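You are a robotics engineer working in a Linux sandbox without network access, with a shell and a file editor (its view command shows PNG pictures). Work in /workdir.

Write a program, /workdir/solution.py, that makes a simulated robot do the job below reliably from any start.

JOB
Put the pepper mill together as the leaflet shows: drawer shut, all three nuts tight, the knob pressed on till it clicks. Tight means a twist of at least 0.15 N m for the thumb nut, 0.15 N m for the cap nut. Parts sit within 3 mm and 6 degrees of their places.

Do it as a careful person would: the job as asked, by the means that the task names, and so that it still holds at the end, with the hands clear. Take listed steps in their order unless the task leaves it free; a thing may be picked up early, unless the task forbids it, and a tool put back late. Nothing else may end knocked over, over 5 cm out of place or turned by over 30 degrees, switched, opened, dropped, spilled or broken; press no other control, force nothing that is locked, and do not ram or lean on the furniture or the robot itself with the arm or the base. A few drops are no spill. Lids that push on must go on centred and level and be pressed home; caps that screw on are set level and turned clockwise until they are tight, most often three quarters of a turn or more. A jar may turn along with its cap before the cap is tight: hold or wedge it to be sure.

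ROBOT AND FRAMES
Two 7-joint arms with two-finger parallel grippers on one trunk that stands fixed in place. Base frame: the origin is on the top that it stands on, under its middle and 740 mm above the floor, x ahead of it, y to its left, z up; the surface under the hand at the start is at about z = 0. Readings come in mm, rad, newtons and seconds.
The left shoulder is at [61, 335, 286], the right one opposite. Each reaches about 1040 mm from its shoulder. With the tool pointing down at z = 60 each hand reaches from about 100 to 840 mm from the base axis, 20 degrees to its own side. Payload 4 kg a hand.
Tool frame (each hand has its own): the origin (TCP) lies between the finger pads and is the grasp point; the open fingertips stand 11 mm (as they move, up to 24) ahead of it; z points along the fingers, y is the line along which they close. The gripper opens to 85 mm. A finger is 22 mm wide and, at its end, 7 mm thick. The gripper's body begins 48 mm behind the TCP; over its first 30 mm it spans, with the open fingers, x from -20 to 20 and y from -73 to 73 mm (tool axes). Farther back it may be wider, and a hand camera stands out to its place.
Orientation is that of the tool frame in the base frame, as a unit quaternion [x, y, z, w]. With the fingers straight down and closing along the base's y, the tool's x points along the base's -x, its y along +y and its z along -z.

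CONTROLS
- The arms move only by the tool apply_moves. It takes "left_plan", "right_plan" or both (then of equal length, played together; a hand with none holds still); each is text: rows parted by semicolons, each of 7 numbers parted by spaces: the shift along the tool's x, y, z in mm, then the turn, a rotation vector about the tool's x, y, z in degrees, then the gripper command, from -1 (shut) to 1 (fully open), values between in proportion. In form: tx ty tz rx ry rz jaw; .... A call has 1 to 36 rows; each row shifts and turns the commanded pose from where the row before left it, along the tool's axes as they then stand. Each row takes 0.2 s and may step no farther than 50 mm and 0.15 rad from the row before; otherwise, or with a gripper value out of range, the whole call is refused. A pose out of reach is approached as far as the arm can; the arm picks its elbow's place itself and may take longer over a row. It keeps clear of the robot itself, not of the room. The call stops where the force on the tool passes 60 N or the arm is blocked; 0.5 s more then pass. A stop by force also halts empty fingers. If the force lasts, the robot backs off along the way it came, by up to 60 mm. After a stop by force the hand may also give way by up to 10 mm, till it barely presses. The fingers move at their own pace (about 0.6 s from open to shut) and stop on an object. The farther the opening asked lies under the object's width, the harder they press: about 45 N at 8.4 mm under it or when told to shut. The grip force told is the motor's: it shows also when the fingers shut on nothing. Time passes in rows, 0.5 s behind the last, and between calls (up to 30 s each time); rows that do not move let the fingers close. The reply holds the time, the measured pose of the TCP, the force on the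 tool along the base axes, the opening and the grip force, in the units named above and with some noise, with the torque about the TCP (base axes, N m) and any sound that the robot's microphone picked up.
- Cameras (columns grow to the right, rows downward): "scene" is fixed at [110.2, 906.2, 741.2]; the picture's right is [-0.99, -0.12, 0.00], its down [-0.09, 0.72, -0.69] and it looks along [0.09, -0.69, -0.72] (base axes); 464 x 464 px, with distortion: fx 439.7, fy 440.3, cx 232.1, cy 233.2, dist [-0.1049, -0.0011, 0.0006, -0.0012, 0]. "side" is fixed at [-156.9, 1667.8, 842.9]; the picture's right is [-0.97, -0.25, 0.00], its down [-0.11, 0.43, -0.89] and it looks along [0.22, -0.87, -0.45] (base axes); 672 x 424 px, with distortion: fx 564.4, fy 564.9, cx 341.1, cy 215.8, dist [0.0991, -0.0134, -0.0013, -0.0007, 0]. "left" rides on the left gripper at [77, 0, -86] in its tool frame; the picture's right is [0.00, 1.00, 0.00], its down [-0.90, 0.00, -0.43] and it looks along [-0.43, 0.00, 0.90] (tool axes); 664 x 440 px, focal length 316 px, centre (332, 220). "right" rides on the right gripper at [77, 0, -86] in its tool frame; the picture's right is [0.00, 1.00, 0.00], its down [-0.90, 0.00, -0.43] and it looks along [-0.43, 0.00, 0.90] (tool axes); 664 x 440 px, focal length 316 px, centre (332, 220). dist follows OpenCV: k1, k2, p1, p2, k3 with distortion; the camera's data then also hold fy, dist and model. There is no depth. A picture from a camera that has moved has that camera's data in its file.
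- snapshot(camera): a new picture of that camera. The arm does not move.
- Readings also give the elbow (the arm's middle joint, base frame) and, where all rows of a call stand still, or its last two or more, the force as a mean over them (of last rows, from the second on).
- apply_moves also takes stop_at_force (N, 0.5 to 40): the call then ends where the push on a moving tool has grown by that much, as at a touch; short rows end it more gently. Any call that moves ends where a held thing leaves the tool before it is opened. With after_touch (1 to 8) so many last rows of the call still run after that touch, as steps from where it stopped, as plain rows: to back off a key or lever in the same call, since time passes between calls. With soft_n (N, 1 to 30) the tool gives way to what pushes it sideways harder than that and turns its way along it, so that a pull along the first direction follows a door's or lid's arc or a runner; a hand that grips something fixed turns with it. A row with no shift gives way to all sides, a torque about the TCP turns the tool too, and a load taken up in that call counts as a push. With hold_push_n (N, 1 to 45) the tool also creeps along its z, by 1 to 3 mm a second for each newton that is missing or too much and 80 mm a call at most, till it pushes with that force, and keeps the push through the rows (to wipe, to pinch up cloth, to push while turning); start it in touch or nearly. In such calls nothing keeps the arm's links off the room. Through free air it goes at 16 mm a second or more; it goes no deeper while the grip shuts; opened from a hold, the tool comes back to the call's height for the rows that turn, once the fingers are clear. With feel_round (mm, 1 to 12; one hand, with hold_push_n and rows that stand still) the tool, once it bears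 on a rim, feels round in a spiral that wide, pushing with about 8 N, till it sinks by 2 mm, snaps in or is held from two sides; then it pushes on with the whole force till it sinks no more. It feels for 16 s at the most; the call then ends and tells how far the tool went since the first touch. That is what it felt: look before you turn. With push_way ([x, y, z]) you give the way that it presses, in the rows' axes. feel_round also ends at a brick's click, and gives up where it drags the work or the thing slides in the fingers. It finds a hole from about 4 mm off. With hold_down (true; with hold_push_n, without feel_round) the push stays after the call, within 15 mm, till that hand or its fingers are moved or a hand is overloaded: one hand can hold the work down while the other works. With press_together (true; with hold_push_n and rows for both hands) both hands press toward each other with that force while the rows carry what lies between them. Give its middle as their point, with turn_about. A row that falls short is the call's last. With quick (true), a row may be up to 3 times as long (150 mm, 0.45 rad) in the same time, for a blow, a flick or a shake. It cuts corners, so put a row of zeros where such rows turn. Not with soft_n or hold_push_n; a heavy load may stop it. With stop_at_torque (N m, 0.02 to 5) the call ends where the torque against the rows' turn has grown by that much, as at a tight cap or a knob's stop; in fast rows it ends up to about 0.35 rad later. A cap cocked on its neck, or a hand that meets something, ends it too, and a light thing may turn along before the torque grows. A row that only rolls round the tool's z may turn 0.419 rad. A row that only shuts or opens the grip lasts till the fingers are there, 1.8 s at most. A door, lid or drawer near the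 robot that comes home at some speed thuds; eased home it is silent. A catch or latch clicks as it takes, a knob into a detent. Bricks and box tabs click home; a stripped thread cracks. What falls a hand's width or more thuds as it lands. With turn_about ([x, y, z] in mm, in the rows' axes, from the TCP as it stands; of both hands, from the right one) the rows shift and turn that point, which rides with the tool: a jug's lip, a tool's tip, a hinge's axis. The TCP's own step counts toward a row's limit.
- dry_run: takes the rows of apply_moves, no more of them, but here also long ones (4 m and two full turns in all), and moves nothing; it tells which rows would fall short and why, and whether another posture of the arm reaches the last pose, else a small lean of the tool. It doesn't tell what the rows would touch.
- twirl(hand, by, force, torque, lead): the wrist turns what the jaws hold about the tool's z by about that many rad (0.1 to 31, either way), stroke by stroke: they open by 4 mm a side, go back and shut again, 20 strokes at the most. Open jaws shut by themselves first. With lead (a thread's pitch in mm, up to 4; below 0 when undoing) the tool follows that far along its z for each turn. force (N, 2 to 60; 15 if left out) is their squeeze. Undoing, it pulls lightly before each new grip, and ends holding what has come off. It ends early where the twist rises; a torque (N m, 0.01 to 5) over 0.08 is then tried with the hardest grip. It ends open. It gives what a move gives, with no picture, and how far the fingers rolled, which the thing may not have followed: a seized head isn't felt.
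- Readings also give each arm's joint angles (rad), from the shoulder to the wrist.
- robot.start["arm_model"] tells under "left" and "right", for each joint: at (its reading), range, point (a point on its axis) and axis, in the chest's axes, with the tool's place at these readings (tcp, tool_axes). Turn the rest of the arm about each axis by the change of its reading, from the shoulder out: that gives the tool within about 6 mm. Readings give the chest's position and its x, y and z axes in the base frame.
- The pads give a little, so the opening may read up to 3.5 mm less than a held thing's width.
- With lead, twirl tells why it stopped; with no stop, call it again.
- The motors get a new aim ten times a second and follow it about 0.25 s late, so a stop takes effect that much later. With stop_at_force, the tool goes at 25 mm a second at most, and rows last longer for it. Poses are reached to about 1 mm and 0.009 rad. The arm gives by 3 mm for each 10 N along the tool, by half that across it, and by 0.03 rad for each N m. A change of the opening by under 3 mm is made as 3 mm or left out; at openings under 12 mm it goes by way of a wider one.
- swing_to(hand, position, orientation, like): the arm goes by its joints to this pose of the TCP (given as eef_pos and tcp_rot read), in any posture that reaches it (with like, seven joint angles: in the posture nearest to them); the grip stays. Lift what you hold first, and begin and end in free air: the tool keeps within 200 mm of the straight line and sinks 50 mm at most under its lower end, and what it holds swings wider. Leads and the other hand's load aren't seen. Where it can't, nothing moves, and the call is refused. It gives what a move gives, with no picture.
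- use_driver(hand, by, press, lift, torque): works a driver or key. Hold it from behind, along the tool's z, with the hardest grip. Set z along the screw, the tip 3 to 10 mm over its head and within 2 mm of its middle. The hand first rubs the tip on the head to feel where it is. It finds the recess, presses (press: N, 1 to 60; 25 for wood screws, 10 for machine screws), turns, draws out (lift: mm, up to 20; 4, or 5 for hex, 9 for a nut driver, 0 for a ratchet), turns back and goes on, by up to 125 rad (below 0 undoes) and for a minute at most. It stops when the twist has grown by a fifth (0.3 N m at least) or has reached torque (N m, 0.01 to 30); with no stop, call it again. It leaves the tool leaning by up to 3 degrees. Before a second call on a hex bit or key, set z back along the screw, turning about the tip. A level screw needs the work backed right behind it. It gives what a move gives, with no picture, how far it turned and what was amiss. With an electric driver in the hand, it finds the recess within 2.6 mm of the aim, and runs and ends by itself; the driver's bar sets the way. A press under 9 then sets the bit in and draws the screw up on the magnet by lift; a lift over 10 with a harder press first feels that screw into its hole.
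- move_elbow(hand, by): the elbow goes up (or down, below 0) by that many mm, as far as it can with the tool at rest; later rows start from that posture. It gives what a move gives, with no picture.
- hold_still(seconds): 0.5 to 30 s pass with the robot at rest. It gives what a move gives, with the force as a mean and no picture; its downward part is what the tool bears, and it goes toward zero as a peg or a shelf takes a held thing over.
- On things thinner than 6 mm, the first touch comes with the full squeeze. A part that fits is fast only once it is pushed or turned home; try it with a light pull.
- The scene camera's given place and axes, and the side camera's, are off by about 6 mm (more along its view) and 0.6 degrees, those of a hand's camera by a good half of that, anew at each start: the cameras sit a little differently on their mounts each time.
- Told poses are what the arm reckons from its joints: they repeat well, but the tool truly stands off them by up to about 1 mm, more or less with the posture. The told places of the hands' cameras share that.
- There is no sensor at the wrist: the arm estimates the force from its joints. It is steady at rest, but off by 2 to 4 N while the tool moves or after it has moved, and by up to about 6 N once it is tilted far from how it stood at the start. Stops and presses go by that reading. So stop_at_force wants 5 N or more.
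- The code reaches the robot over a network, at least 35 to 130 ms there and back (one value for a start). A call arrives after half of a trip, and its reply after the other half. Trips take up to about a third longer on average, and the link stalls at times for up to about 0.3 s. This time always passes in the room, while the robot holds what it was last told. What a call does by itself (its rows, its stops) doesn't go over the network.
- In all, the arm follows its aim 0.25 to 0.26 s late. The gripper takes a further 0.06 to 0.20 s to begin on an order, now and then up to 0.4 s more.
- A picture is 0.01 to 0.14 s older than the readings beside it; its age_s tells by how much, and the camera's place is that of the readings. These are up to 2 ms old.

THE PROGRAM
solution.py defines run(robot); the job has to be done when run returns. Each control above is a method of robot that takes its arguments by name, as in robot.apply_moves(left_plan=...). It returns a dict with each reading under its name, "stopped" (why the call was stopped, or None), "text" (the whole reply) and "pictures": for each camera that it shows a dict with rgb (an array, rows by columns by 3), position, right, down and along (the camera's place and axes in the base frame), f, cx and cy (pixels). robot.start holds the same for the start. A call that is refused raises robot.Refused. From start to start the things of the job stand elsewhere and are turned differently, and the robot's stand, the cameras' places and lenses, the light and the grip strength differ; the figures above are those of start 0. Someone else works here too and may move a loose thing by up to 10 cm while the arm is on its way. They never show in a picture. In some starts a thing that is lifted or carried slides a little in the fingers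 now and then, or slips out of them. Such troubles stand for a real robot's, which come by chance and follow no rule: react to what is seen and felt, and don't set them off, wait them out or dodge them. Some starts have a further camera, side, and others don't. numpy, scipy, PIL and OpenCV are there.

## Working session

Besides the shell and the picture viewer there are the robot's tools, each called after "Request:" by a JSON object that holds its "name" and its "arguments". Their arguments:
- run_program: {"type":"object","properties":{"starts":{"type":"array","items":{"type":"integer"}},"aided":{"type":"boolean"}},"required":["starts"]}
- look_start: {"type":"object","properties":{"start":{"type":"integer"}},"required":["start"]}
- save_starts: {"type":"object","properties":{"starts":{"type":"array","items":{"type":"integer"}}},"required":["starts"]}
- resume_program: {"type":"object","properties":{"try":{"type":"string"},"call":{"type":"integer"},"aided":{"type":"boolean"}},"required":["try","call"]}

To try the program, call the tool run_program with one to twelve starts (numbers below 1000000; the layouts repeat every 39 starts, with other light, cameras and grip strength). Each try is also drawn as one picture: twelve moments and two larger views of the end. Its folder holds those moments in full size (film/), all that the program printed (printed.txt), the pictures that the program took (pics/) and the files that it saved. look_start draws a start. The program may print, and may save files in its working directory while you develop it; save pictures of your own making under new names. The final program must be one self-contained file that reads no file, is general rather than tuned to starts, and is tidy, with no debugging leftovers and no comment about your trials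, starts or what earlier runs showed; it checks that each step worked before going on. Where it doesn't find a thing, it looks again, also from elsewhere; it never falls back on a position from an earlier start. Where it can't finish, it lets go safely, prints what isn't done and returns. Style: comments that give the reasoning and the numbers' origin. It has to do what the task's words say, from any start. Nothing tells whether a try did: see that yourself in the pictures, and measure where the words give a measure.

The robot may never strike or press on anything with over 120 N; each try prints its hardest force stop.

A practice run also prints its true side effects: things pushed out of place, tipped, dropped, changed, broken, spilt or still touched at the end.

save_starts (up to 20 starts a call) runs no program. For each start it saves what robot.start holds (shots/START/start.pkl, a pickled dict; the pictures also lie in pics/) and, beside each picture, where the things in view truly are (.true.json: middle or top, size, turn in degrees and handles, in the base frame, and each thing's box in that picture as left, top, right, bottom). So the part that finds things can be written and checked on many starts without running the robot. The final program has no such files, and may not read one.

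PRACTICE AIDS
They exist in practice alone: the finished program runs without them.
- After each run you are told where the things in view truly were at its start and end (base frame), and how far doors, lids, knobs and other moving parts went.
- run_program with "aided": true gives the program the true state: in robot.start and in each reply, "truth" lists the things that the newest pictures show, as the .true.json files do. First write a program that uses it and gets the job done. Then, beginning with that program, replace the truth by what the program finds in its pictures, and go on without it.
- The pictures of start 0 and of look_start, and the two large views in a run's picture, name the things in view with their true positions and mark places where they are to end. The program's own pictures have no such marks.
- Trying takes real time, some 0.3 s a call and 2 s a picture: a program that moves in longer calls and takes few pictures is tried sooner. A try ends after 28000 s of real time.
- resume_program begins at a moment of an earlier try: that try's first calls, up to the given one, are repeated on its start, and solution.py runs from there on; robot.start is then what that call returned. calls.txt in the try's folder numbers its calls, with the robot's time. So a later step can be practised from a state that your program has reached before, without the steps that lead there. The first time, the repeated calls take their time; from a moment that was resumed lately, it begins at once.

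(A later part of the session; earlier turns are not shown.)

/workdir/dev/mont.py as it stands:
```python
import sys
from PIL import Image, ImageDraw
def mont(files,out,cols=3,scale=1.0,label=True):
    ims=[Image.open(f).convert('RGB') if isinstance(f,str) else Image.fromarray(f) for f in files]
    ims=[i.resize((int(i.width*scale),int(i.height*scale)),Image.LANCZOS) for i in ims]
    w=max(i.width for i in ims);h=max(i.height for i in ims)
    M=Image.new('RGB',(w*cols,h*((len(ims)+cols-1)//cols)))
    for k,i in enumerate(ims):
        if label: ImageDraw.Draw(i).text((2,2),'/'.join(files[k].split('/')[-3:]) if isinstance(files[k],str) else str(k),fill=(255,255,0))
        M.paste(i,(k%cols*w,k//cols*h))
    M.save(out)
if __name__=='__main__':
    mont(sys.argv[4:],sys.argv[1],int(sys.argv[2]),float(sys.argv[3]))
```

```bash
cd /workdir && cat src/40_hand.py
```

```text
# ----------------------------------------------------------------------------
# Moving the hands
# ----------------------------------------------------------------------------

class Trouble(Exception):
    """A step did not work as planned; it may be tried again."""


class Refusal(Trouble):
    """The robot would not make a move."""


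class Stuck(Exception):
    """Trying again is of no use."""


class Room:
    """What is known of the table: the parts, the leaflet and both hands."""

    def __init__(self, robot):
        self.robot, self.readings = robot, robot.start
        self.parts, self.leaflet, self.berth = mill_parts(), None, None
        self.proven = np.zeros((0, 2))  # points where something has stood, so that there is table
        self.chance, self.misses = np.random.default_rng(0), 0
        self.case = self.parts["case"]
        self.mounts = {name: MOUNT.copy() for name in HANDS}
        self.tables = {}  # the table's colour in each hand's camera
        self.heard = ""   # the sounds that the microphone has picked up
        self.hands = [Hand(self, name) for name in HANDS]

    def other(self, hand):
        return self.hands[hand is self.hands[0]]

    def resting(self, but=()):
        """The parts whose places are known and that are in no hand."""
        held = [hand.load for hand in self.hands]
        return [p for p in self.parts.values() if p.found and p not in held and p not in but]

    def fitted(self):
        return [p for p in self.parts.values() if p.seat is not None]

    def set_pose(self, part, T):
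        """A part's pose is new. If it is the case, what is fitted has moved with it."""
        part.pose = T
        for fitted in self.fitted():
            fitted.pose = self.case.pose @ fitted.seat

    def set_seat(self, part, seat):
        part.seat, part.pose = seat, self.case.pose @ seat

    @contextmanager
    def supposing(self, poses):
        """For planning: the parts stand at these poses for a while (None: they are gone)."""
        real = {part: (part.pose, part.found) for part in poses}
        try:
            for part, T in poses.items():
                part.pose, part.found = T, T is not None
            yield
        finally:
            for part in poses:
                part.pose, part.found = real[part]

    def whim(self, count):
        """Chance costs that grow with each miss, so that a step isn't tried the same way again."""
        return 2.0 * self.misses * self.chance.random(count)

    def from_fixed(self, points):
        gap = from_mast(points)
        return gap if self.leaflet is None else np.minimum(gap, from_leaflet(points, self.leaflet))

    def from_furniture(self, points):
        return np.min([self.from_fixed(points)] + [hand.from_column(points) for hand in self.hands], 0)

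    def clearance(self, hand, Q, carried, but=(), under_way=False):
        """Least free mm round an arm and what rides on its tool, for each row of joint angles.

        Parts are known to a mm or two, the room and the robot's own shape only to about 10. At work the
        fingers may come close to the table, and the other arm is sent away; under way both count in full.
        """
        centres, radii = hand.arm.balls(Q, carried)
        other, heights = self.other(hand), centres[..., 2]
        gap = np.minimum(self.from_fixed(centres), other.from_column(centres)) - 10
        gap[:, UPPER_BALLS:] = np.minimum(gap[:, UPPER_BALLS:], hand.from_column(centres[:, UPPER_BALLS:]) - 10)
        gap[:, :LINK_BALLS] -= 10  # the elbow strays a little from the planned posture
        if under_way:
            gap = np.min([gap, heights, from_balls(centres, *other.arm.balls(other.joints[None], other.carried()))], 0)
        gap[heights - radii < 0.5] = -99
        low = heights - radii < 200
        for part in self.resting(but):
            gap[low] = np.minimum(gap[low], from_part(centres[low], part) - 1)
        return (gap - radii).min(1)


def load_balls(part, held):
    """Points all over a part's outside, in the frame of the tool that holds it."""
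    return np.c_[carry(held, part.shape.sparse), np.zeros(len(part.shape.sparse))]


class Hand:
    """One arm with its gripper and camera."""

    def __init__(self, room, name):
        self.room, self.name, start = room, name, room.robot.start
        self.arm = Arm(start["arm_model"][name], np.array(start["chest position"]))
        # Rows go on from the commanded pose. The joints stick within 0.7 mm of it, so
        # correcting from the measured pose would only add that error a second time.
        self.aim = self.tool
        self.asked = 85.0      # the opening that the fingers are told
        self.load = None       # the part in the fingers
        self.held = None       # its pose in the tool frame
        self.gripped = 0.0     # the opening with which it was taken
        self.way_out = None    # the place in free air from which it went in among things
        self.parked = False    # high up, out of the other hand's way
        self.steadying = False  # it holds the work for the other hand
        self.calibrated = False

    def reading(self, what):
        return np.array(self.room.readings[f"{self.name}_{what}"], float)

    @property
    def tool(self):
        return pose(self.reading("eef_pos"), Rotation.from_quat(self.reading("tcp_rot")).as_matrix())

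    @property
    def joints(self):
        return self.reading("joint angles")

    @property
    def opening(self):
        return float(self.reading("width"))

    def from_column(self, points):
        return from_rod(points, self.arm.shoulder * (1, 1, 0), self.arm.shoulder, 50)

    def carried(self):
        balls = gripper_balls(max(self.opening, self.asked))
        return balls if self.load is None else np.r_[balls, load_balls(self.load, self.held)]

    def call(self, control, **arguments):
        try:
            self.room.readings = getattr(self.room.robot, control)(**arguments)
        except self.room.robot.Refused as refusal:
            raise Refusal(f"{control} was refused: {refusal}") from None
        self.room.heard += "".join(line for line in self.room.readings["text"].split("\n") if "heard" in line)
        return self.room.readings

    def check_load(self):
        if self.load is not None and self.opening < 0.6 * self.gripped:
            part, self.load = self.load, None
            part.pose, part.found, part.unsure = self.tool @ self.held, False, True
            raise Trouble(f"the {part.name} has slipped out of the {self.name} hand")

    def rows(self, steps, **options):
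        """Plays steps (mm and rad in the tool's axes); the reply of the last call made."""
        jaw = np.clip(self.asked / 42.5 - 1, -1, 1)
        text = [" ".join(f"{v:.4f}" for v in (*s[:3], *np.degrees(s[3:]), jaw)) for s in steps]
        for first in range(0, len(text), 36):
            reply = self.call("apply_moves", **{f"{self.name}_plan": "; ".join(text[first:first + 36])}, **options)
            if reply["stopped"]:
                break
        return reply

    def line(self, goal, pace=25.0, **options):
        """Straight to a pose at pace mm a row; whether it got there without a stop."""
        start, whole = self.aim, step_of(inv(self.aim) @ goal)
        count = int(max(norm(whole[:3]) / pace, norm(whole[3:]) / 0.1)) + 1
        steps = [np.r_[Rotation.from_rotvec(-whole[3:] * i / count).apply(whole[:3]), whole[3:]] / count
                 for i in range(count)]
        stopped = self.rows(steps, **options)["stopped"]
        self.aim = goal
        if stopped:  # the commanded pose stays on the line, as far along as the tool got
            way = whole * (1, 1, 1, 1e4, 1e4, 1e4)
            self.aim = start @ nudge(whole * (step_of(inv(start) @ self.tool) @ way) / (whole @ way + 1e-9))
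        self.check_load()
        return not stopped

    def reach(self, goal, what):
        """Brings the open fingers round a thing, slowly enough to stop at a light touch."""
        if not self.line(goal, 4, stop_at_force=10):
            raise Trouble(f"the fingers met something on their way to {what}")

    def fingers(self, opening):
        opening = min(opening, 85.0)
        if opening != self.asked:
            self.asked = opening
            self.rows([np.zeros(6)])

    def look(self, place=None):
        if place is not None and not np.allclose(place, self.aim, atol=0.01):
            self.line(place, 15)
        self.line(self.aim)  # a row at rest, as the picture is up to 0.14 s older than the readings
        picture = self.room.robot.snapshot(camera=self.name)["pictures"][self.name]
        return View(picture["rgb"], self.name, self.tool, self.opening, self.room.mounts)

    def effort(self, Q, start=None):
        """Seconds to get to each posture: a swing takes 2.9 s for each rad of the joint that goes farthest."""
        return 2.9 * np.abs(Q - (self.joints if start is None else start)).max(-1)

    def stations(self, start, goal, more):
        """Postures to go by: over both ends, drawn in toward the shoulder, and so many more at random."""
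        ends = self.arm.chain(np.array([start, goal]))[2]
        above = [shift(z=z - T[2, 3]) @ T for T in ends for z in (160, 220, 300, 400) if z > T[2, 3] + 5]
        outs = [heading(T[:3, 3] - self.arm.hand * T[:3, 2] - self.arm.shoulder) for T in ends]
        drawn_in = [self.outward(out, radius, z) for out in outs for radius, z in ((270, 240), (250, 420), (420, 400))]
        Q, usable = self.arm.solve(above + drawn_in)
        Q[len(above):, 6] = np.repeat(np.linspace(start[6], goal[6], 4)[1:3], 3)
        Q = np.r_[[start, goal], Q[usable]]
        chance = self.room.chance
        spread = chance.random((more, 1)) * (0.6, 0.5, 0, 0.5, 0.4, 0.4, 1.0)
        others = Q[chance.integers(np.resize([2, len(Q)], more))] + chance.normal(size=(more, 7)) * spread
        return np.r_[Q, np.clip(others, *self.arm.limits.T)]

    def route(self, goal, spare, more):
        """Postures that lead to the goal's, the joints moving evenly between them, with so many mm to spare."""
        nodes, carried = self.stations(self.joints, goal, more), self.carried()
        at_ends = self.room.clearance(self, nodes[:2], carried, under_way=True)

        def clear(Q):  # near an end that has less room, it is enough to be gaining some
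            wanted = (at_ends - 1 + 50 * np.abs(Q[:, None] - nodes[:2])[..., :6].max(-1)).min(1)
            return self.room.clearance(self, Q, carried, under_way=True) > np.minimum(wanted, spare)

        queue, done = [(0.0, 0.0, [0])], set(np.flatnonzero(~clear(nodes)))
        while queue:
            _, spent, path = heapq.heappop(queue)
            here, a, b = path[-1], nodes[path[-2:][0]], nodes[path[-1]]
            count = int(max(np.abs(b - a)[:6].max() / 0.025, abs(b[6] - a[6]) / 0.12)) + 2
            if here in done or not clear(np.linspace(a, b, count)).all():
                continue
            if here == 1:
                return nodes[path]
            done.add(here)
            for k in set(range(len(nodes))) - done:
                cost = spent + 0.8 + self.effort(nodes[k], b)
                heapq.heappush(queue, (cost + self.effort(goal, nodes[k]), cost, path + [k]))
        return None

    def swing(self, path):
        for a, b in zip(path, path[1:]):
            # Over 1.3 rad an arc would leave the 200 mm within which swing_to keeps to even joint moves.
            for q in np.linspace(a, b, int(max(np.abs(b - a)[:6].max() / 1.3, abs(b[6] - a[6]) / 2.8)) + 2)[1:]:
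                T = self.arm.chain(q[None])[2][0]
                stopped = self.call("swing_to", hand=self.name, position=T[:3, 3].tolist(), like=q.tolist(),
                                    orientation=Rotation.from_matrix(T[:3, :3]).as_quat().tolist())["stopped"]
                self.aim, self.parked = self.tool if stopped else T, False
                self.check_load()
                if stopped:
                    raise Trouble(f"the {self.name} hand was stopped on its way: {stopped}")

    def back_out(self):
        if self.way_out is not None and norm(self.way_out - self.aim[:3, 3]) > 4:
            self.line(pose(self.way_out, self.aim[:3, :3]))
        self.way_out = None

    def posture(self, goal):
        Q, usable = self.arm.solve(goal)
        if not usable[0]:
            raise Trouble(f"a pose is out of the {self.name} hand's reach")
        return Q[0]

    def travel(self, goal):
        """Through free air to a posture. Swings keep the planned postures; rows would not."""
        self.back_out()
        # The robot refuses ways that pass close by itself; a wider one may do.
        for spare, more in ((15, 0), (35, 120), (55, 160), (15, 160), (5, 160)):
            path = self.route(goal, spare, more)
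            if path is not None:
                with suppress(Refusal):
                    return self.swing(path)
        raise Trouble(f"no clear way for the {self.name} hand")

    def rate(self, tools, carried, but=()):
        """Postures for poses of the tool, and their clearance: far below zero where out of reach."""
        Q, usable = self.arm.solve(tools, spare=0.04)
        gaps = np.full(len(Q), -999.0)
        if usable.any():
            gaps[usable] = self.room.clearance(self, Q[usable], carried, but)
        return Q, gaps

    def outward(self, bearing, radius, z, tilt=0.0):
        """A pose of the tool on a bearing from its shoulder, with the camera outermost."""
        return tool_down(carry(standing(*self.arm.shoulder[:2], bearing), (radius, 0, z)), bearing, tilt)

    def park(self, work):
        """Goes high up, as far as need be from the postures in which the other arm is to work."""
        other, bearings = self.room.other(self), np.sign(self.arm.shoulder[1]) * np.arange(-45, 61, 15)
        Q, usable = self.arm.solve([self.outward(bearing, *place) for bearing in bearings
                                    for place in ((240, 420, 0), (190, 560, 20))])
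        Q[:, 6] = np.clip(0, self.joints[6] - 1, self.joints[6] + 1)
        Q = np.r_[[self.joints], Q[usable & (self.room.clearance(self, Q, self.carried()) > 20)]]
        centres, radii = self.arm.balls(Q, self.carried())
        apart = (from_balls(centres, *other.arm.balls(work, other.carried())) - radii)[:, 5:].min(1)
        # A working elbow strays by up to 200 mm. The upper arms' roots, which can't make way, are left out.
        costs = self.effort(Q) + np.maximum(240 - apart, 0) ** 2 / 600
        costs[0] += -15 if self.parked else 999
        if costs.argmin():
            self.travel(Q[costs.argmin()])
            self.parked = True

    def go(self, goal):
        """Travels to a pose, the other hand out of the way; what follows is undone by going back to that pose."""
        posture, other = self.posture(goal), self.room.other(self)
        self.back_out()
        if not other.steadying:
            other.park(np.linspace(self.joints, posture, 4))
        self.travel(posture)
        self.way_out = goal[:3, 3]
```

```bash
cd /workdir && cat src/50_spot.py; cat dev/logwrap.py dev/t6.py; cat dev/sum.sh
```

```text
# ----------------------------------------------------------------------------
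# Telling the things in a picture
# ----------------------------------------------------------------------------

def tones(view):
    """For each pixel the logs of red over green, of green over blue, and of green."""
    red, green, blue = np.moveaxis(np.log(cv2.GaussianBlur(view.smooth, (0, 0), 0.7) + 6), -1, 0)
    return np.stack([red - green, green - blue, green], -1)


def table_tone(view):
    """Of the large bright stretches in a view from high up, table, wall and paper, the table is the warmest."""
    seen = tones(view)[view.blind == 0]
    seen = seen[seen[:, 2] > np.percentile(seen[:, 2], 85) - 0.7]
    warmth = seen[:, 0] + seen[:, 1]
    levels = np.arange(-0.3, 0.9, 0.01)
    counts = ndimage.gaussian_filter1d(np.histogram(warmth, levels)[0].astype(float), 2)
    peaks = (counts == ndimage.maximum_filter1d(counts, 21)) & (counts > 0.15 * counts.max())
    return np.median(seen[np.abs(warmth - levels[:-1][peaks][-1]) < 0.07], 0)


def colours(view, table):
    """Which pixels may be of each colour. Taken against the table's, they hold under any light and cast."""
    own = tones(view)
    red, yellow, bright = np.moveaxis(own - table, -1, 0)
    # Darkness counts against the middle value of the 80 mm around, which follows the arms' wide shadows.
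    width = int(np.clip(40 * FOCAL / view.camera[2, 3], 15, 100)) * 2 + 1
    dark = np.log(cv2.medianBlur(np.ascontiguousarray(view.rgb[..., 1]), width) + 6.0) - own[..., 2]
    # Grey lies at red -0.12 and yellow -0.22. Steel mirrors the table: it is a little darker, or it shines grey.
    plain, grey = (red < 0.055) & (red > -0.2) & (yellow < 0.12), -red - yellow
    wood, brass = (red > 0.075) & (red - yellow < 0.38) & (yellow < 2.3 * red), (yellow > 0.2) & (yellow > 2.3 * red)
    return {"table": (np.abs(red) < 0.075) & (np.abs(yellow) < 0.12), "paper": (grey > 0.16) & (bright > -0.5),
            "wood": wood, "brass": brass, "warm": wood | brass, "print": dark > 0.25,
            "red": (red > 0.22) & (red - yellow > 0.38), "blue": (red < -0.15) & (yellow < -0.3),
            "black": plain & (dark > 0.2) & (dark + 1.5 * grey > 0.65),
            "steel": plain & (dark + 1.5 * grey < 1.2) & ((dark > 0.15) | (grey > 0.12))}


def find_leaflet(room, views):
    """Where a sheet of its size has print on it, a white margin, and the table before and beside its foot."""
    def sheet(ys, ups):  # mm across it, and up its slope
        return np.array([(up * run[0], y, up * run[1]) for y in ys for up in ups])

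    run, half, length = unit(LEAFLET_TOP), LEAFLET_HALF, norm(LEAFLET_TOP)
    across, low = np.linspace(15 - half, half - 15, 8), (20, 50, 80, 110)
    within = np.r_[sheet(across, [12]), sheet((12 - half, half - 12), low)]
    beside = np.r_[block([-14], across, [0]), sheet((-14 - half, half + 14), low)]
    printed = sheet(np.linspace(30 - half, half - 30, 4), (30, length / 2, length - 30))
    places = block(np.arange(100, 800, 14), np.arange(-560, 561, 14), [0])
    yaws = np.arange(-72, 73, 4)
    scores = np.zeros((len(yaws), len(places)))
    for view in views:
        found = {name: mask.astype(np.float32) for name, mask in colours(view, room.tables[view.hand]).items()}
        paper, table = (cv2.blur(found[name], (9, 9)) for name in ("paper", "table"))
        ink = np.minimum(cv2.blur(found["print"], (41, 41)) * 12, 1) * (cv2.blur(found["paper"], (41, 41)) > 0.3)
        for points, image in ((within, paper - 0.5), (beside, table - 0.5), (printed, 1.5 * ink - 0.75)):
            image = np.pad((image * (view.blind == 0))[1:-1, 1:-1], 1)  # what doesn't show counts neither way
            for score, yaw in zip(scores, yaws):
                pixels = view.pixels(places[:, None] + carry(turn(Z, yaw), points))
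                col, row = np.clip(pixels, 0, FRAME - 1).astype(int).T
                score += image[row, col].sum(0)
    k, place = np.unravel_index(scores.argmax(), scores.shape)
    board = Piece([(0, -1), (0.01, -1), (0.01, 1), (0, 1)], length / 2, half,
                  turn(Y, -heading(run)) @ shift(length / 2))
    T, _ = fit(Shape([board], 8), standing(*places[place, :2], yaws[k]), views, (15, 15, 0, 0, 0, 4), (14, 10, 8))
    return T if scores.max() > 22 else None  # one picture that shows all of it can give 25


def bodies_on(room, part, T):
    """The shapes that are fitted on a part, and their poses if it stands in that pose."""
    return [(p.shape, T @ p.seat) for p in room.fitted() if part is room.case]


def on_table(part, T):
    """The pose raised or lowered till the part's lowest point is on the table."""
    return shift(z=-carry(T, part.shape.hull)[:, 2].min()) @ T


def likest(part, T, like):
    """Of the poses that look the same as T, that nearest to another. The case's four sides look much alike."""
    off, period = yaw_of(inv(T) @ like), 90 if part.name == "case" else part.symmetry
    return T @ turn(Z, off - wrap(off, period) if period else off)


class Scan:
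    """A picture sorted by colour, in which the robot, the leaflet and the parts already told are blanked out."""
    SIZE, RADIUS, SLIDE = 64, 22, 14  # pixels of a stencil, of the part in it, and by which it is slid about

    def __init__(self, room, view):
        self.room, self.view = room, copy.copy(view)
        self.colours = colours(view, room.tables[view.hand])
        eye = view.camera[:3, 3]
        ends = view.on_level(np.moveaxis(np.mgrid[4:FRAME[1]:8, 4:FRAME[0]:8][::-1], 0, -1), 0)
        way = ends[:, :, None] + (eye - ends)[:, :, None] * np.linspace(0.01, 0.9, 20)[:, None]
        other = next(hand for hand in room.hands if hand.name != view.hand)
        gaps = np.minimum(room.from_furniture(way),
                          from_balls(way, *other.arm.balls(other.joints[None], other.carried())))
        hidden = (gaps.min(-1) < 1) | (norm(ends - eye) > 800)
        self.view.blind = view.blind | cv2.resize(hidden.astype(np.uint8), tuple(FRAME))
        for hand in room.hands:
            if hand.load:
                self.cover(hand.load, hand.tool @ hand.held)

    def cover(self, part, T):
        mask = np.zeros_like(self.view.blind)
        for shape, place in [(part.shape, T), *bodies_on(self.room, part, T)]:
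            paint(mask, shape.slabs, inv(self.view.camera) @ place)
        self.view.blind |= cv2.dilate(mask, np.ones((5, 5), np.uint8))

    def stencil(self, part, T):
        """A part's silhouette and a band round it, and a function that cuts the same piece from a picture."""
        M = inv(self.view.camera) @ T
        middle = project(carry(M, part.shape.bulk))
        zoom = self.RADIUS / np.abs(project(carry(M, part.shape.hull)) - middle).max()
        corner = middle - self.SIZE / 2 / zoom

        def cut(image, rim=0):
            warp = np.c_[np.eye(2) * zoom, rim - corner * zoom]
            return cv2.warpAffine(image, warp, (self.SIZE + 2 * rim,) * 2)

        inside = paint(np.zeros((self.SIZE, self.SIZE), np.uint8), part.shape.slabs, M, corner, zoom)
        band = cv2.dilate(inside, cv2.getStructuringElement(cv2.MORPH_ELLIPSE, (11, 11))) - inside
        inside = cv2.erode(inside, np.ones((2, 2), np.uint8))
        return inside / np.float32(max(inside.sum(), 1)), band / np.float32(max(band.sum(), 1)), cut, zoom

    def blobs(self, part):
        """Pixels at which there is a patch of a part's colour and about its size, with table near by."""
        def blurred(name, mm):
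            small = cv2.resize((self.colours[name] & (self.view.blind == 0)).astype(np.float32), None, fx=0.25,
                               fy=0.25, interpolation=cv2.INTER_AREA)
            return cv2.GaussianBlur(small, (0, 0), mm * FOCAL / self.view.camera[2, 3] / 4)

        size = 0.42 * norm(part.shape.high - part.shape.middle) if part.symmetry else 0.6 * part.shape.high[0]
        patch = blurred(part.colour, size) - 0.7 * blurred(part.colour, 2 * size)
        peaks = (patch == ndimage.maximum_filter(patch, 5)) & (patch > 0.07) & (blurred("table", 2 * size) > 0.12)
        return (np.argwhere(peaks)[np.argsort(-patch[peaks])][:, ::-1] * 4 + 1.5)[:3 if part.symmetry else 8]

    def guesses(self, part, rest):
        """The few poses in which a part's silhouette, slid and turned about those patches, covers its colour best."""
        view, bulk, found = self.view, part.shape.bulk, []
        image = ((self.colours[part.colour] - 0.5) * (view.blind == 0)).astype(np.float32)
        lying = on_table(part, turn(rest.axis, rest.tipped) @ pose(-bulk))
        level = carry(lying, bulk)[2]
        period = (180 if part is self.room.case else part.symmetry) if rest.tipped % 180 == 0 else 360
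        for pixel, yaw in itertools.product(self.blobs(part), range(0, period or 1, 10 if part.shape.radius > 40 else 20)):
            inside, band, cut, zoom = self.stencil(part, standing(*view.on_level(pixel, level)[:2], yaw) @ lying)
            match = cv2.matchTemplate(cut(image, self.SLIDE), inside - band, cv2.TM_CCORR)
            _, score, _, at = cv2.minMaxLoc(match)
            place = view.on_level(pixel + (np.array(at) - self.SLIDE) / zoom, level)
            found.append((score, yaw, place))
        kept = []
        for score, yaw, place in sorted(found, key=lambda f: -f[0]):
            if score > max(0.25, kept[0][0] - 0.2 if kept else 0) and all(
                    abs(wrap(yaw - y, period or 360)) > 35 or norm(place - p) > part.shape.radius / 2 for _, y, p in kept):
                kept.append((score, yaw, place))
        return [standing(*place[:2], yaw) @ lying for _, yaw, place in kept[:5]]

    def judge(self, part, T):
        """Fits a guess to the edges and scores it: up to 1 each for edges and colour, if it has table round it."""
        view = self.view
        turns = part.symmetry or 20 < lean(T) < 175
        reach = np.clip(0.12 * part.shape.radius * FOCAL / norm(view.camera[:3, 3] - T[:3, 3]), 3, 14)
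        T, edges = fit(part.shape, T, [view], (6, 6, 0, 0, 0, 6 * bool(turns)), np.geomspace(reach, 2, 4).round(),
                       bodies_on(self.room, part, T))
        inside, band, cut, _ = self.stencil(part, T)
        shown = cut(1 - view.blind)
        own, table = (cut(self.colours[name].astype(np.uint8)) * shown for name in (part.colour, "table"))
        seen, around = (inside * shown).sum(), (band * shown).sum()
        if seen < 0.75 or around < 0.5 or (band * table).sum() < 0.5 * around:
            return 0.0, T
        return edges + min(((inside * own).sum() / seen - (band * own).sum() / around) / part.fill, 1), T

    def find(self, part):
        """The best score of a part anywhere in the picture, and its pose there."""
        guesses = [T for rest in part.rests[:None if part.unsure else 1] for T in self.guesses(part, rest)]
        return best([self.judge(part, T) for T in guesses + [part.pose] * part.found] or [(0.0, None)])


def best(scored):
    return max(scored, key=lambda entry: entry[0])


def spot(room, view):
    """Notes where the loose parts show in a picture; returns them. One that doesn't show may just be hidden."""
    scan, eye, shown = Scan(room, view), view.camera[:3, 3], []
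    loose = [p for p in room.parts.values() if p.seat is None and all(hand.load is not p for hand in room.hands)]

    def note(part, T):
        far = norm(eye - T[:3, 3])
        if not part.found or far < part.seen_from + 30 or norm((T - part.pose)[:3, 3]) > 2 + far / 40:
            room.set_pose(part, T if part.pose is None else likest(part, T, part.pose))
            part.found, part.seen_from = True, far
        scan.cover(part, T)
        shown.append(part)

    # Large parts go first, and those plainly in their places before the others: what they cover can't be mistaken.
    loose.sort(key=lambda p: (-p.shape.radius, p.found))
    for part in loose:
        score, T = scan.judge(part, part.pose) if part.found else (0, None)
        if score > 1.8:
            note(part, T)
    for part in [p for p in loose if p not in shown]:
        score, T = scan.find(part)
        # Corners of other things score up to 1.5. Nobody moves a thing by more than 100 mm, so a sighting
        # farther off than that counts only if it is the closer one.
        if score > 1.52 and (not part.found or norm((T - part.pose)[:3, 3]) < 120
                             or norm(eye - T[:3, 3]) < part.seen_from):
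            note(part, T)
        elif part.found:
            scan.cover(part, part.pose)
    return shown

import pickle, time, os, traceback
class LogRobot:
    def __init__(s, robot):
        s.r=robot; s.start=dict(robot.start); s.Refused=robot.Refused; s.n=0; s.f=open('log.txt','w',buffering=1); s.pics=[]; s.room=None
        if 'arm_model' not in s.start: s.start['arm_model']=pickle.load(open('/workdir/shots/0/start.pkl','rb'))['arm_model']
        s.st=s.start; s.truth=s.start.get('truth'); s.t0=time.time(); os.makedirs('v',exist_ok=True)
    def note(s,*a): s.f.write('   # '+' '.join(str(np.round(x,2).tolist()) if isinstance(x,(np.ndarray,float,np.floating)) else str(x) for x in a)+'\n')
    def __getattr__(s,name):
        def f(**k):
            try: r=getattr(s.r,name)(**k)
            except s.Refused as e: s.note('REFUSED',name,e); raise
            s.n+=1
            if r.get('truth'): s.truth=r['truth']
            if name=='snapshot':
                h=k['camera'];P=dict(r['pictures'][h]);P.update(hand=h,truth=r.get('truth'),opening=s.st.get(h+'_width'),n=s.n,state={a:b for a,b in s.st.items() if a not in('pictures','text','truth','arm_model')})
                if s.room:
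                    P['mounts']={a:b.copy() for a,b in s.room.mounts.items()};P['leaflet']=s.room.leaflet
                    P['parts']={p.name:(p.pose,p.found,p.seat) for p in s.room.parts.values()};P['stack']=[f.name for f in traceback.extract_stack()[:-2] if f.name in globals()][2:];P['target']=target();P['loads']={x.name:(x.load.name,x.held) for x in s.room.hands if x.load}
                pickle.dump(P,open('v/%04d.pkl'%s.n,'wb'));s.f.write('%d snap %s\n'%(s.n,h));return r
            s.st=r;h=k.get('hand') or ('left' if 'left_plan' in k else 'right')
            ex=[l for l in r['text'].split('\n') if not l.startswith(('time_s','left_','right_','chest','left joints','right joints','hardest','stops so'))]
            o={a:(round(b,2) if isinstance(b,float) else b) for a,b in k.items() if a not in('hand','left_plan','right_plan','position','orientation','like')}
            R=Rotation.from_quat(r[h+'_tcp_rot']).as_matrix();q=r[h+'_joint angles']
            s.f.write('%d %.0fs %s %s %s%s yaw%.1f tilt%.1f F%s Tz%.2f w%.1f q3=%.2f q7=%.2f %s\n'%(s.n,r['time_s'],name[:5],h[0],o or '',r[h+'_eef_pos'],np.degrees(np.arctan2(R[1,0],R[0,0])),np.degrees(np.arccos(min(1,-R[2,2]))),r[h+'_ft_force'],r[h+'_wrist_torque'][2],r[h+'_width'],q[2],q[6],' | '.join(ex) and '!! '+' | '.join(ex)))
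            return r
        return f
LOG=[None]
def note(*a):
    if LOG[0]: LOG[0].note(*a)
def six(T): return np.r_[T[:3,3],np.degrees(Rotation.from_matrix(T[:3,:3]).as_euler('xyz'))]
def true_pose(t,part): return standing(*t['centre'][:2],t['yaw'],t['foot_top_z'][0])@shift(*-part.shape.middle[:2])
NM={'case':'mill case','drawer':'mill drawer','shaft':'burr shaft','bridge':'bridge bar','spacer':'spacer sleeve','knob':'wooden knob'}
def truth_of(part,near=None):
    c=[t for t in LOG[0].truth or [] if t['name']==NM.get(part.name,part.name.rstrip(' 12'))]
    near=part.pose if near is None else near
    return min(c,key=lambda t:0 if near is None else norm(np.array(t['centre'])-carry(near,part.shape.middle))) if c else None
def off_truth(part,T):
    t=truth_of(part,T)
    return (np.round(carry(T,part.shape.middle)-t['centre'],1),t['tilt']) if t else (np.zeros(3),None)
def target():
    import sys;f=sys._getframe()
    while f:
        for k in('part','nut'):
            if isinstance(f.f_locals.get(k),Part): return f.f_locals[k].name
        f=f.f_back
_Room,_run,_print,_attempt=Room,run,print,attempt
def Room(r): r.room=_Room(r);return r.room
NP=[0]
def print(*a):
    note('PRINT',*a);NP[0]+=1
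    if NP[0]<4 or 'Not done' in str(a[0]): _print(*a)
def attempt(room,step,*a,**k): note('=====',step.__name__,*[getattr(x,'name',x) for x in a]);return _attempt(room,step,*a,**k)
def main(L): _run(L)
def run(robot):
    LOG[0]=L=LogRobot(robot)
    try: main(L)
    except Exception: L.note(traceback.format_exc());print(traceback.format_exc()[-300:])
    L.note('real',time.time()-L.t0,'cpu',time.process_time())
# logging only: the truth is written beside what the program saw, and never used
SH=[]
_fit=fit
def fit(*a,**k):
    r=_fit(*a,**k);SH.append(round(r[1],2));return r
_sl,_sc,_sd,_sf,_fm,_sp,_se,_sec=sight_loose,sight_case,sight_load,sight_fitted,fit_mount,spot,settle,settle_case
def tyaw(p):
    t=truth_of(p);return round(wrap(yaw_of(p.pose)-t['yaw'],p.symmetry)) if t and p.symmetry else 0
def spot(room,view):
    was={p:(p.found,p.pose) for p in room.parts.values()};r=_sp(room,view);new=[]
    for p in r:
        if not was[p][0] or norm((was[p][1]-p.pose)[:3,3])>8:
            d,tilt=off_truth(p,p.pose);new.append(p.name+('*' if was[p][0] else ''))
            if norm(d)>20 or tilt is None and LOG[0].truth or abs(tyaw(p))>15 and p.name!='case': note('BAD spot',p.name,d,tilt,tyaw(p))
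    if new: note('spot',*new)
    return r
def settle(room,p):
    SH.clear()
    try: _se(room,p)
    finally: note('SETTLE',p.name,max(SH+[0]),'lean',round(lean(p.pose)),*off_truth(p,p.pose))
def settle_case(room):
    SH.clear()
    try: _sec(room)
    finally: note('front' if abs(tyaw(room.case))<10 else 'BAD front',SH,tyaw(room.case))
def fit_mount(sh,T,views,r):
    T,s=_fm(sh,T,views,r);note('calib',six(inv(MOUNT)@views[0].mounts[views[0].hand]),six(T),np.array(s));return T,s
def sight_loose(room,view,part):
    try: _sl(room,view,part)
    finally: note('loose',part.name,SH[-1:],*off_truth(part,part.pose))
def sight_case(room,view,*a):
    SH.clear();T=room.case.pose
    try: _sc(room,view,*a)
    finally: s=room.parts['shaft'].seat;note('case',SH[:3],'moved',six(inv(T)@room.case.pose)[[0,1,5]],off_truth(room.case,room.case.pose)[0],'' if s is None else s[:2,3])
def sight_load(hand,view):
    SH.clear();H=hand.held;ok=_sd(hand,view);d,tilt=off_truth(hand.load,view.tool@H)
    note('load',hand.load.name,ok,SH[0],max(SH[1:]),six(hand.held)[:3]-six(H)[:3],six(inv(H)@hand.held)[3:],'before',d,tilt,'after',off_truth(hand.load,view.tool@hand.held)[0])
    return ok
def sight_fitted(room,view,part,*a):
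    SH.clear();r=_sf(room,view,part,*a);d,tilt=off_truth(part,part.pose)
    note('fitted',part.name,max(SH),None if r is None else six(inv(part.seat)@r),'true off',-d,tilt)
    return r
class Cap(BaseException): pass
_call=Hand.call
CAP=2200
def call(self,control,**k):
    if self.room.readings['time_s']-self.room.robot.start['time_s']>CAP: raise Cap()
    return _call(self,control,**k)
Hand.call=call
def main(L):
    try: _run(L)
    except Cap: _print('time cap');note('PRINT time cap')
#!/bin/bash
# sum.sh run : troubles of each start
for d in /workdir/runs/$(printf %03d $1)_start${2:-*}; do echo "== ${d##*start} $(grep -E '^[0-9]+ [0-9]+s' $d/log.txt | tail -1 | cut -d' ' -f1,2) $(grep ===== $d/log.txt | tail -1 | cut -c12-)"; awk '/^[0-9]/{n=$1} /PRINT|BAD|REFUSED|SETTLE|Error|DROP/{sub(/^ *# (PRINT )?/,""); print "  " n, $0} /heard/&&!/snap/{sub(/.*heard/,"heard"); print "  " n, substr($0,1,14)}' $d/log.txt | cut -c1-${W:-130} | head -${N:-8}; done
```

```bash
cd /workdir && cat dev/u.py | tail -30; cat dev/pecks.py; python3 dev/pecks.py '01[01]' | head -40; cat dev/k1.py dev/crop.py dev/sec.sh
```

```text
    for f in sorted(glob.glob(f'/workdir/runs/{run}/v/*.pkl')):
        if nums is not None and int(f[-8:-4]) not in nums: continue
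        P=pickle.load(open(f,'rb'));h=P['hand'];v=S.View(P['rgb'],h,S.pose(P['state'][h+'_eef_pos'],S.Rotation.from_quat(P['state'][h+'_tcp_rot']).as_matrix()),P['opening'],mounts or P['mounts']);v.P=P;v.n=P['n'];out.append(v)
    return out
def six(T):
    from scipy.spatial.transform import Rotation
    return np.r_[T[:3,3],np.degrees(Rotation.from_matrix(T[:3,:3]).as_euler('xyz'))]
NM={'case':'mill case','drawer':'mill drawer','shaft':'burr shaft','bridge':'bridge bar','spacer':'spacer sleeve','knob':'wooden knob'}
def tname(p): return NM.get(p.name,p.name.rstrip(' 12'))
def tpose(S,t,p): return S.standing(*t['centre'][:2],t['yaw'],t['foot_top_z'][0])@S.shift(*-p.shape.middle[:2])
def sub(f,a,b):
    f='/workdir/'+f;s=open(f).read();assert a in s,(f,a);open(f,'w').write(s.replace(a,b))
def redef(f,name,text):
    import re
    f='/workdir/'+f;s=open(f).read();m=re.search(r'^def '+name+r'\(.*?(?=^\S|\Z)',s[0:],re.S|re.M);i=m.start()
    j=re.search(r'\n\n\n\S|\Z',s[i:]).start()+i;open(f,'w').write(s[:i]+text.strip('\n')+(s[j:] or '\n'))
def v9(S,s,keep=None):
    import glob
    run=s if isinstance(s,str) else f'009_start{s}';m=pickle.load(open('/workdir/dev/mounts.pkl','rb')).get(run);out=[]
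    for f in sorted(glob.glob(f'/workdir/runs/{run}/v/*.pkl')):
        P=pickle.load(open(f,'rb'))
        if keep and not keep(P): continue
        h=P['hand'];v=S.View(P['rgb'],h,S.pose(P['state'][h+'_eef_pos'],S.Rotation.from_quat(P['state'][h+'_tcp_rot']).as_matrix()),P['opening'],m or P['mounts']);v.P=P;v.n=P['n'];v.s=s;yield v
def shotviews(S,k):
    st=start(k);out=[];m={h:S.MOUNT.copy() for h in S.HANDS}
    for h in S.HANDS:
        v=S.View(st['pictures'][h]['rgb'],h,S.pose(st[h+'_eef_pos'],S.Rotation.from_quat(st[h+'_tcp_rot']).as_matrix()),st[h+'_width'],m);v.P=dict(truth=truth(k),state=st,loads={},stack=[],hand=h);v.n=0;v.s=k;out.append(v)
    return out
def true_leaflet(S,k):
    t=[t for t in truth(k%39) if t['name']=='leaflet'][0];return S.standing(*t['centre'][:2],t['yaw']+90)@S.shift(-96.5)
import glob,re,collections,sys
H=collections.defaultdict(list)
for d in sorted(glob.glob('/workdir/runs/%s_start*'%sys.argv[1])):
    part=None;n=0
    for l in open(d+'/log.txt'):
        m=re.match(r'   # load (.*?) (True|False)',l)
        if m: part=m[1].rstrip(' 12')
        if "'stop_at_force': 6" in l and float(re.search(r', ([-0-9.]+)\] yaw',l)[1])>80: n+=1
        if n and ('# fitted' in l or 'PRINT' in l or '# loose' in l): H[part].append(n if n<3 else f"{n}@{d.split('start')[1]}");n=0
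for k,v in H.items(): print(k,len(v),'ones',v.count(1),[x for x in v if x!=1])
case 9 ones 9 []
ring burr 22 ones 22 []
shaft 22 ones 22 []
hopper 22 ones 22 []
bridge 23 ones 0 [2, 2, 2, 2, 2, 2, 2, 2, '21@7', '4@9', 2, 2, 2, 2, '4@24', 2, '27@28', 2, 2, 2, '4@33', 2, 2]
thumb nut 44 ones 43 ['3@10']
spacer 17 ones 1 [2, 2, 2, 2, 2, 2, 2, 2, 2, 2, 2, 2, 2, 2, 2, 2]
crank 17 ones 17 []
cap nut 21 ones 14 [2, '3@20', '26@30', '26@32', '26@32', '26@32', '26@32']
knob 19 ones 0 ['7@11', '4@13', 2, '11@16', '3@20', '7@22', '15@24', '26@26', '21@26', '18@28', '4@28', '15@30', '26@33', '26@33', '11@33', '24@34', '26@35', '26@35', '26@35']
import sys,glob,os; sys.path.insert(0,'/workdir/dev')
from u import *
S=load()
class R: pass
def room_of(v):
    r=R();r.start=dict(start(0),**v.P['state']);room=S.Room(r);room.leaflet=v.P['leaflet'];room.mounts=v.mounts
    for n,(T,f,s) in v.P['parts'].items(): p=room.parts[n];p.pose,p.found,p.seat=T,f,s
    for h in room.hands:
        if h.name in v.P['loads']: n,H=v.P['loads'][h.name];h.load,h.held=room.parts[n],H
    return room
def allv(pat,keep):
    for d in sorted(glob.glob('/workdir/runs/%s_start*'%pat)): yield from v9(S,os.path.basename(d),keep)
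if __name__=='__main__':
  ims=[];seen=set()
  for v in allv('011',lambda P:P['stack'][-1]=='sight_work' and P['target']=='knob'):
    k=v.s[9:]
    if k not in ('28','34','35','26','33','22') or (k,1) in seen: continue
    seen.add((k,int((k,0) in seen)))
    room=room_of(v);c=room.parts['crank']
    im=overlay(S,v,[(c.shape,c.pose)],size=330,pad=12);cv2.putText(im,f'{k}:{v.n}',(2,14),0,.5,(255,255,0),1);ims.append(im)
  mont(ims,'/workdir/pics/k.png',6,label=False)
from k1 import *
# crop.py part run/start:n,n ...
name=sys.argv[1];ims=[]
for a in sys.argv[2:]:
    run,ns=a.split(':'); r,s=run.split('/');run=f'{int(r):03d}_start{s}'
    for v in (v9(S,run,lambda P:P['stack'][-2:][0]==ns and P['target'].startswith(name)) if ns[0].isalpha() else views(S,run,[int(n) for n in ns.split(',')])):
        ts=[t for t in v.P['truth'] if name in t['name']]
        if not ts: continue
        t=min(ts,key=lambda t:S.norm(v.pixels(np.array(t['centre']))-(332,150)));c=np.array(t['centre']);x,y=v.pixels(c).round().astype(int);r=int(max(t['size'])*.8*316/S.norm(c-v.camera[:3,3]))+4
        im=cv2.resize(np.pad(v.rgb,((200,200),(200,200),(0,0)))[y+200-r:y+200+r,x+200-r:x+200+r],(160,160),interpolation=cv2.INTER_CUBIC);im=(255*(im/255.)**.6).astype(np.uint8)
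        e=v.camera[:3,3]-c;cv2.putText(im,f"{s}:{v.n} t{t['tilt']} e{S.heading((S.norm(e[:2]),e[2])):.0f}",(2,12),0,.42,(0,0,255),1);ims.append(im)
mont(ims,'/workdir/pics/k.png',8,label=False)
#!/bin/bash
# sec.sh run/start from to
r=$(printf "%03d" ${1%/*}); awk -v a="$2" -v b="$3" '$0~a{p=1} p&&$0~b{exit} p' /workdir/runs/${r}_start${1#*/}/log.txt | sed "s/{'stop_at_force': \([0-9]*\)}/F\1 /; s/stopped in row \([0-9]*\) ([a-z ]*): the force on the tool changed.*/STOP \1/; s/, / /g; s/ q3=[-0-9.]* q7=[-0-9.]*//" | cut -c1-${W:-190}
```

```bash
cd /workdir && W=150 dev/sec.sh 11/28 "===== stack bridge" "===== thumb" | grep -v swing | grep -E "F6|#" | head -45; echo; W=150 dev/sec.sh 10/7 "===== stack bridge" "===== thumb" | grep -v swing | grep -E "F6|#" | head -32
```

```text
   # ===== stack bridge
   # loose bridge [0.97] [-0.3 -0.3 -0.0] 0
   # loose bridge [0.98] [-0.0 -0.6 0.0] 0
   # load bridge True 0.93 0.93 [-0.2 -0.13 -0.25] [-0.0 -0.16 0.13] before [-0.6 0.1 0.1] 0 after [-0.4 -0.0 0.3]
   # case [0.96 0.0] moved [-0.14 0.2 0.1] [-0.2 -0.7 -0.5] [-0.55 0.58]
   # load bridge True 0.93 0.93 [0.05 -0.01 -0.11] [-0.03 0.03 -0.0] before [-0.4 0.1 -0.2] 0 after [-0.5 0.0 -0.0]
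   # case [0.94 0.0] moved [0.03 0.06 -0.06] [-0.2 -0.8 -0.5] [-0.55 0.58]
214 378s apply l F6 [341.6 -166.0 135.1] yaw-171.5 tilt0.1 F[-0.5 1.5 -1.5] Tz0.01 w21.8 
215 380s apply l F6 [341.8 -166.5 130.7] yaw-171.6 tilt0.3 F[-0.6 1.1 -0.9] Tz-0.03 w21.8 !! STOP 8
217 384s apply l F6 [341.9 -166.4 130.7] yaw-171.6 tilt0.3 F[-1.6 0.5 -1.9] Tz-0.07 w21.8 !! STOP 8
219 387s apply l F6 [341.6 -165.3 130.4] yaw-171.5 tilt0.1 F[-0.6 -0.7 -3.4] Tz0.17 w21.8 !! STOP 8
221 390s apply l F6 [341.6 -165.6 130.5] yaw-171.5 tilt0.1 F[0.5 0.3 -2.4] Tz-0.15 w21.8 !! STOP 7
223 392s apply l F6 [341.3 -166.5 130.6] yaw-171.5 tilt0.1 F[0.7 0.3 -3.3] Tz0.00 w21.8 !! STOP 7
225 395s apply l F6 [341.5 -166.4 130.6] yaw-171.6 tilt0.1 F[0.9 0.7 -3.7] Tz-0.04 w21.8 !! STOP 8
227 399s apply l F6 [341.8 -166.3 130.8] yaw-171.7 tilt0.3 F[-2.2 1.0 -4.0] Tz0.00 w21.8 !! STOP 8
229 402s apply l F6 [341.9 -165.9 130.7] yaw-171.6 tilt0.4 F[-1.9 1.0 -2.9] Tz0.04 w21.8 !! STOP 7
231 404s apply l F6 [341.8 -164.9 130.4] yaw-171.5 tilt0.2 F[-0.3 0.0 -3.3] Tz0.06 w21.8 !! STOP 8
233 407s apply l F6 [341.3 -165.3 130.3] yaw-171.5 tilt0.1 F[1.0 0.0 -1.7] Tz-0.02 w21.8 !! STOP 8
235 410s apply l F6 [341.4 -166.2 130.6] yaw-171.5 tilt0.2 F[1.7 1.2 -3.8] Tz-0.04 w21.8 !! STOP 8
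237 413s apply l F6 [341.3 -166.6 131.3] yaw-171.5 tilt0.2 F[1.0 0.5 -4.9] Tz-0.04 w21.8 !! STOP 7
239 416s apply l F6 [341.4 -166.7 131.5] yaw-171.5 tilt0.2 F[-0.3 3.6 -4.1] Tz0.00 w21.8 !! STOP 8
241 419s apply l F6 [341.8 -166.6 130.9] yaw-171.5 tilt0.4 F[-0.3 1.3 -5.7] Tz-0.01 w21.8 !! STOP 7
243 422s apply l F6 [342.0 -166.8 130.7] yaw-171.6 tilt0.6 F[-2.7 1.1 -4.5] Tz0.00 w21.8 !! STOP 8
245 425s apply l F6 [341.6 -165.6 130.5] yaw-171.7 tilt0.5 F[-2.5 0.8 -3.3] Tz-0.01 w21.8 !! STOP 8
247 428s apply l F6 [341.8 -164.8 130.8] yaw-171.7 tilt0.6 F[0.9 -0.7 -4.5] Tz0.04 w21.8 !! STOP 7
249 431s apply l F6 [341.0 -165.1 130.1] yaw-171.7 tilt0.1 F[2.2 0.7 -3.0] Tz0.03 w21.8 !! STOP 8
251 434s apply l F6 [340.9 -166.2 129.9] yaw-171.5 tilt0.3 F[2.2 1.6 -3.0] Tz0.01 w21.8 !! STOP 8
253 437s apply l F6 [341.1 -166.8 130.0] yaw-171.7 tilt0.3 F[0.9 0.9 -3.0] Tz-0.07 w21.8 !! STOP 7
255 440s apply l F6 [341.4 -167.0 131.1] yaw-171.7 tilt0.5 F[-0.3 3.8 -1.7] Tz0.01 w21.8 !! STOP 6
257 443s apply l F6 [341.9 -167.0 131.2] yaw-171.7 tilt0.4 F[-2.0 3.4 -1.3] Tz-0.10 w21.8 !! STOP 7
259 446s apply l F6 [341.8 -165.9 130.4] yaw-171.7 tilt0.4 F[-1.2 0.0 -2.2] Tz-0.03 w21.8 !! STOP 8
261 448s apply l F6 [341.7 -165.7 130.4] yaw-171.7 tilt0.4 F[-0.8 -0.3 -2.7] Tz0.00 w21.8 !! STOP 7
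263 452s apply l F6 [341.6 -166.1 129.8] yaw-171.5 tilt0.1 F[0.4 -0.6 -1.1] Tz0.00 w21.8 !! STOP 8
265 454s apply l F6 [341.5 -166.8 130.8] yaw-171.6 tilt0.6 F[1.1 -0.5 -3.3] Tz0.06 w21.8 !! STOP 7
   # PRINT stack: the bridge catches 5 mm over its place
   # load bridge True 0.58 0.99 [0.47 0.04 1.2] [0.09 4.86 0.05] before [0.1 -0.0 1.0] 5 after [0.1 -0.0 -0.3]
272 465s apply l F6 [223.8 -51.1 26.9] yaw-149.9 tilt4.7 F[0.1 0.1 -2.1] Tz-0.14 w21.8 !! STOP 8
   # loose bridge [0.98] [-0.1 0.0 0.0] 0
   # loose bridge [0.97] [-0.1 0.1 0.0] 0
   # loose bridge [0.95] [-0.2 -0.1 0.0] 0
   # load bridge True 0.96 0.96 [0.02 -0.13 -0.23] [0.02 -0.16 0.07] before [-0.4 -0.4 -0.2] 0 after [-0.4 -0.6 0.0]
   # case [0.95 0.0] moved [-0.26 0.34 -0.11] [0.1 -0.1 -0.5] [-0.55 0.58]
   # load bridge True 0.96 0.96 [0.03 0.02 -0.11] [0.04 0.07 0.01] before [-0.5 -0.7 0.4] 0 after [-0.5 -0.7 0.5]
   # case [0.98 0.0] moved [0.27 0.08 0.06] [-0.1 -0.2 -0.5] [-0.55 0.58]
296 498s apply l F6 [342.7 -166.5 135.0] yaw-172.0 tilt0.2 F[-0.6 1.6 -2.3] Tz-0.07 w21.8 

   # ===== stack bridge
   # loose bridge [0.94] [-0.3 0.2 0.0] 0
   # loose bridge [0.96] [-0.2 0.2 0.0] 0
   # load bridge True 0.98 0.99 [-0.02 0.06 -0.43] [0.05 0.28 0.31] before [-0.3 -0.6 -0.1] 0 after [-0.3 -0.6 0.3]
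   # case [0.95 0.0] moved [-0.14 0.06 0.14] [-0.6 0.1 -0.5] [0.57 0.55]
   # load bridge True 1.0 0.99 [0.12 0.0 -0.17] [0.02 -0.02 0.0] before [-0.1 -0.8 0.4] 0 after [-0.1 -0.7 0.6]
   # case [0.97 0.0] moved [0.05 0.17 0.02] [-0.4 0.0 -0.5] [0.57 0.55]
244 397s apply r F6 [364.2 -241.8 134.5] yaw85.3 tilt0.2 F[0.3 0.4 -1.4] Tz0.10 w22.0 
245 399s apply r F6 [364.4 -241.7 134.2] yaw85.3 tilt0.2 F[0.3 -0.2 0.5] Tz0.04 w22.0 !! STOP 4
247 402s apply r F6 [364.3 -242.0 129.5] yaw85.3 tilt0.1 F[0.6 -0.1 -0.4] Tz0.12 w22.0 !! STOP 11
249 405s apply r F6 [364.3 -242.2 130.4] yaw85.2 tilt0.4 F[-2.8 1.9 -1.6] Tz0.10 w22.0 !! STOP 5
251 407s apply r F6 [364.3 -241.6 129.8] yaw85.2 tilt0.4 F[0.7 -1.4 -1.4] Tz0.06 w22.0 !! STOP 6
253 410s apply r F6 [364.3 -241.6 129.4] yaw85.2 tilt0.2 F[1.5 -0.4 -0.7] Tz0.06 w22.0 !! STOP 7
255 412s apply r F6 [364.4 -242.0 129.4] yaw85.2 tilt0.1 F[1.1 1.3 -0.6] Tz0.02 w22.0 !! STOP 6
257 415s apply r F6 [364.4 -242.1 129.7] yaw85.2 tilt0.3 F[-0.4 1.8 -3.0] Tz0.09 w22.0 !! STOP 6
259 417s apply r F6 [364.5 -242.0 129.9] yaw85.2 tilt0.3 F[-1.4 1.4 -3.7] Tz0.01 w22.0 !! STOP 6
261 420s apply r F6 [364.7 -241.9 129.6] yaw85.2 tilt0.2 F[-0.3 -1.8 -1.5] Tz0.03 w22.0 !! STOP 7
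263 423s apply r F6 [364.7 -241.7 129.8] yaw85.2 tilt0.2 F[-0.8 -4.3 -0.5] Tz0.13 w22.0 !! STOP 6
265 425s apply r F6 [364.2 -241.5 129.4] yaw85.4 tilt0.2 F[0.2 -0.7 -2.8] Tz0.02 w22.0 !! STOP 6
267 428s apply r F6 [363.7 -241.9 129.4] yaw85.4 tilt0.2 F[1.1 -1.4 -1.3] Tz0.13 w22.0 !! STOP 6
269 430s apply r F6 [363.6 -242.1 128.5] yaw85.2 tilt0.2 F[1.4 -0.9 -2.8] Tz0.01 w22.0 !! STOP 7
271 433s apply r F6 [364.8 -242.4 131.5] yaw85.2 tilt0.2 F[0.8 1.1 0.3] Tz-0.02 w22.0 !! STOP 5
273 435s apply r F6 [364.8 -242.4 131.3] yaw85.2 tilt0.3 F[-0.8 2.5 -3.1] Tz0.05 w22.0 !! STOP 7
275 438s apply r F6 [364.9 -242.4 131.3] yaw85.2 tilt0.5 F[-2.0 -1.7 -2.4] Tz0.04 w22.0 !! STOP 6
277 441s apply r F6 [365.0 -241.3 131.2] yaw85.2 tilt0.2 F[-1.3 -2.7 -2.3] Tz0.05 w22.0 !! STOP 7
279 444s apply r F6 [365.0 -241.4 131.0] yaw85.2 tilt0.2 F[-2.1 -3.1 -1.0] Tz0.11 w22.0 !! STOP 7
281 447s apply r F6 [363.7 -241.4 128.6] yaw85.2 tilt0.3 F[-0.6 -1.4 -2.6] Tz-0.10 w22.0 !! STOP 9
283 450s apply r F6 [363.3 -242.1 126.0] yaw85.2 tilt0.5 F[-0.2 -0.8 -3.7] Tz0.17 w22.0 !! STOP 9
   # case [0.94 0.84] moved [0.01 0.15 0.06] [-0.3 -0.0 -0.5] [0.37 0.04]
   # fitted bridge 0.93 [-0.51 -1.02 0.43 0.12 0.2 0.02] true off [-0.2 0.6 0.0] 0
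```

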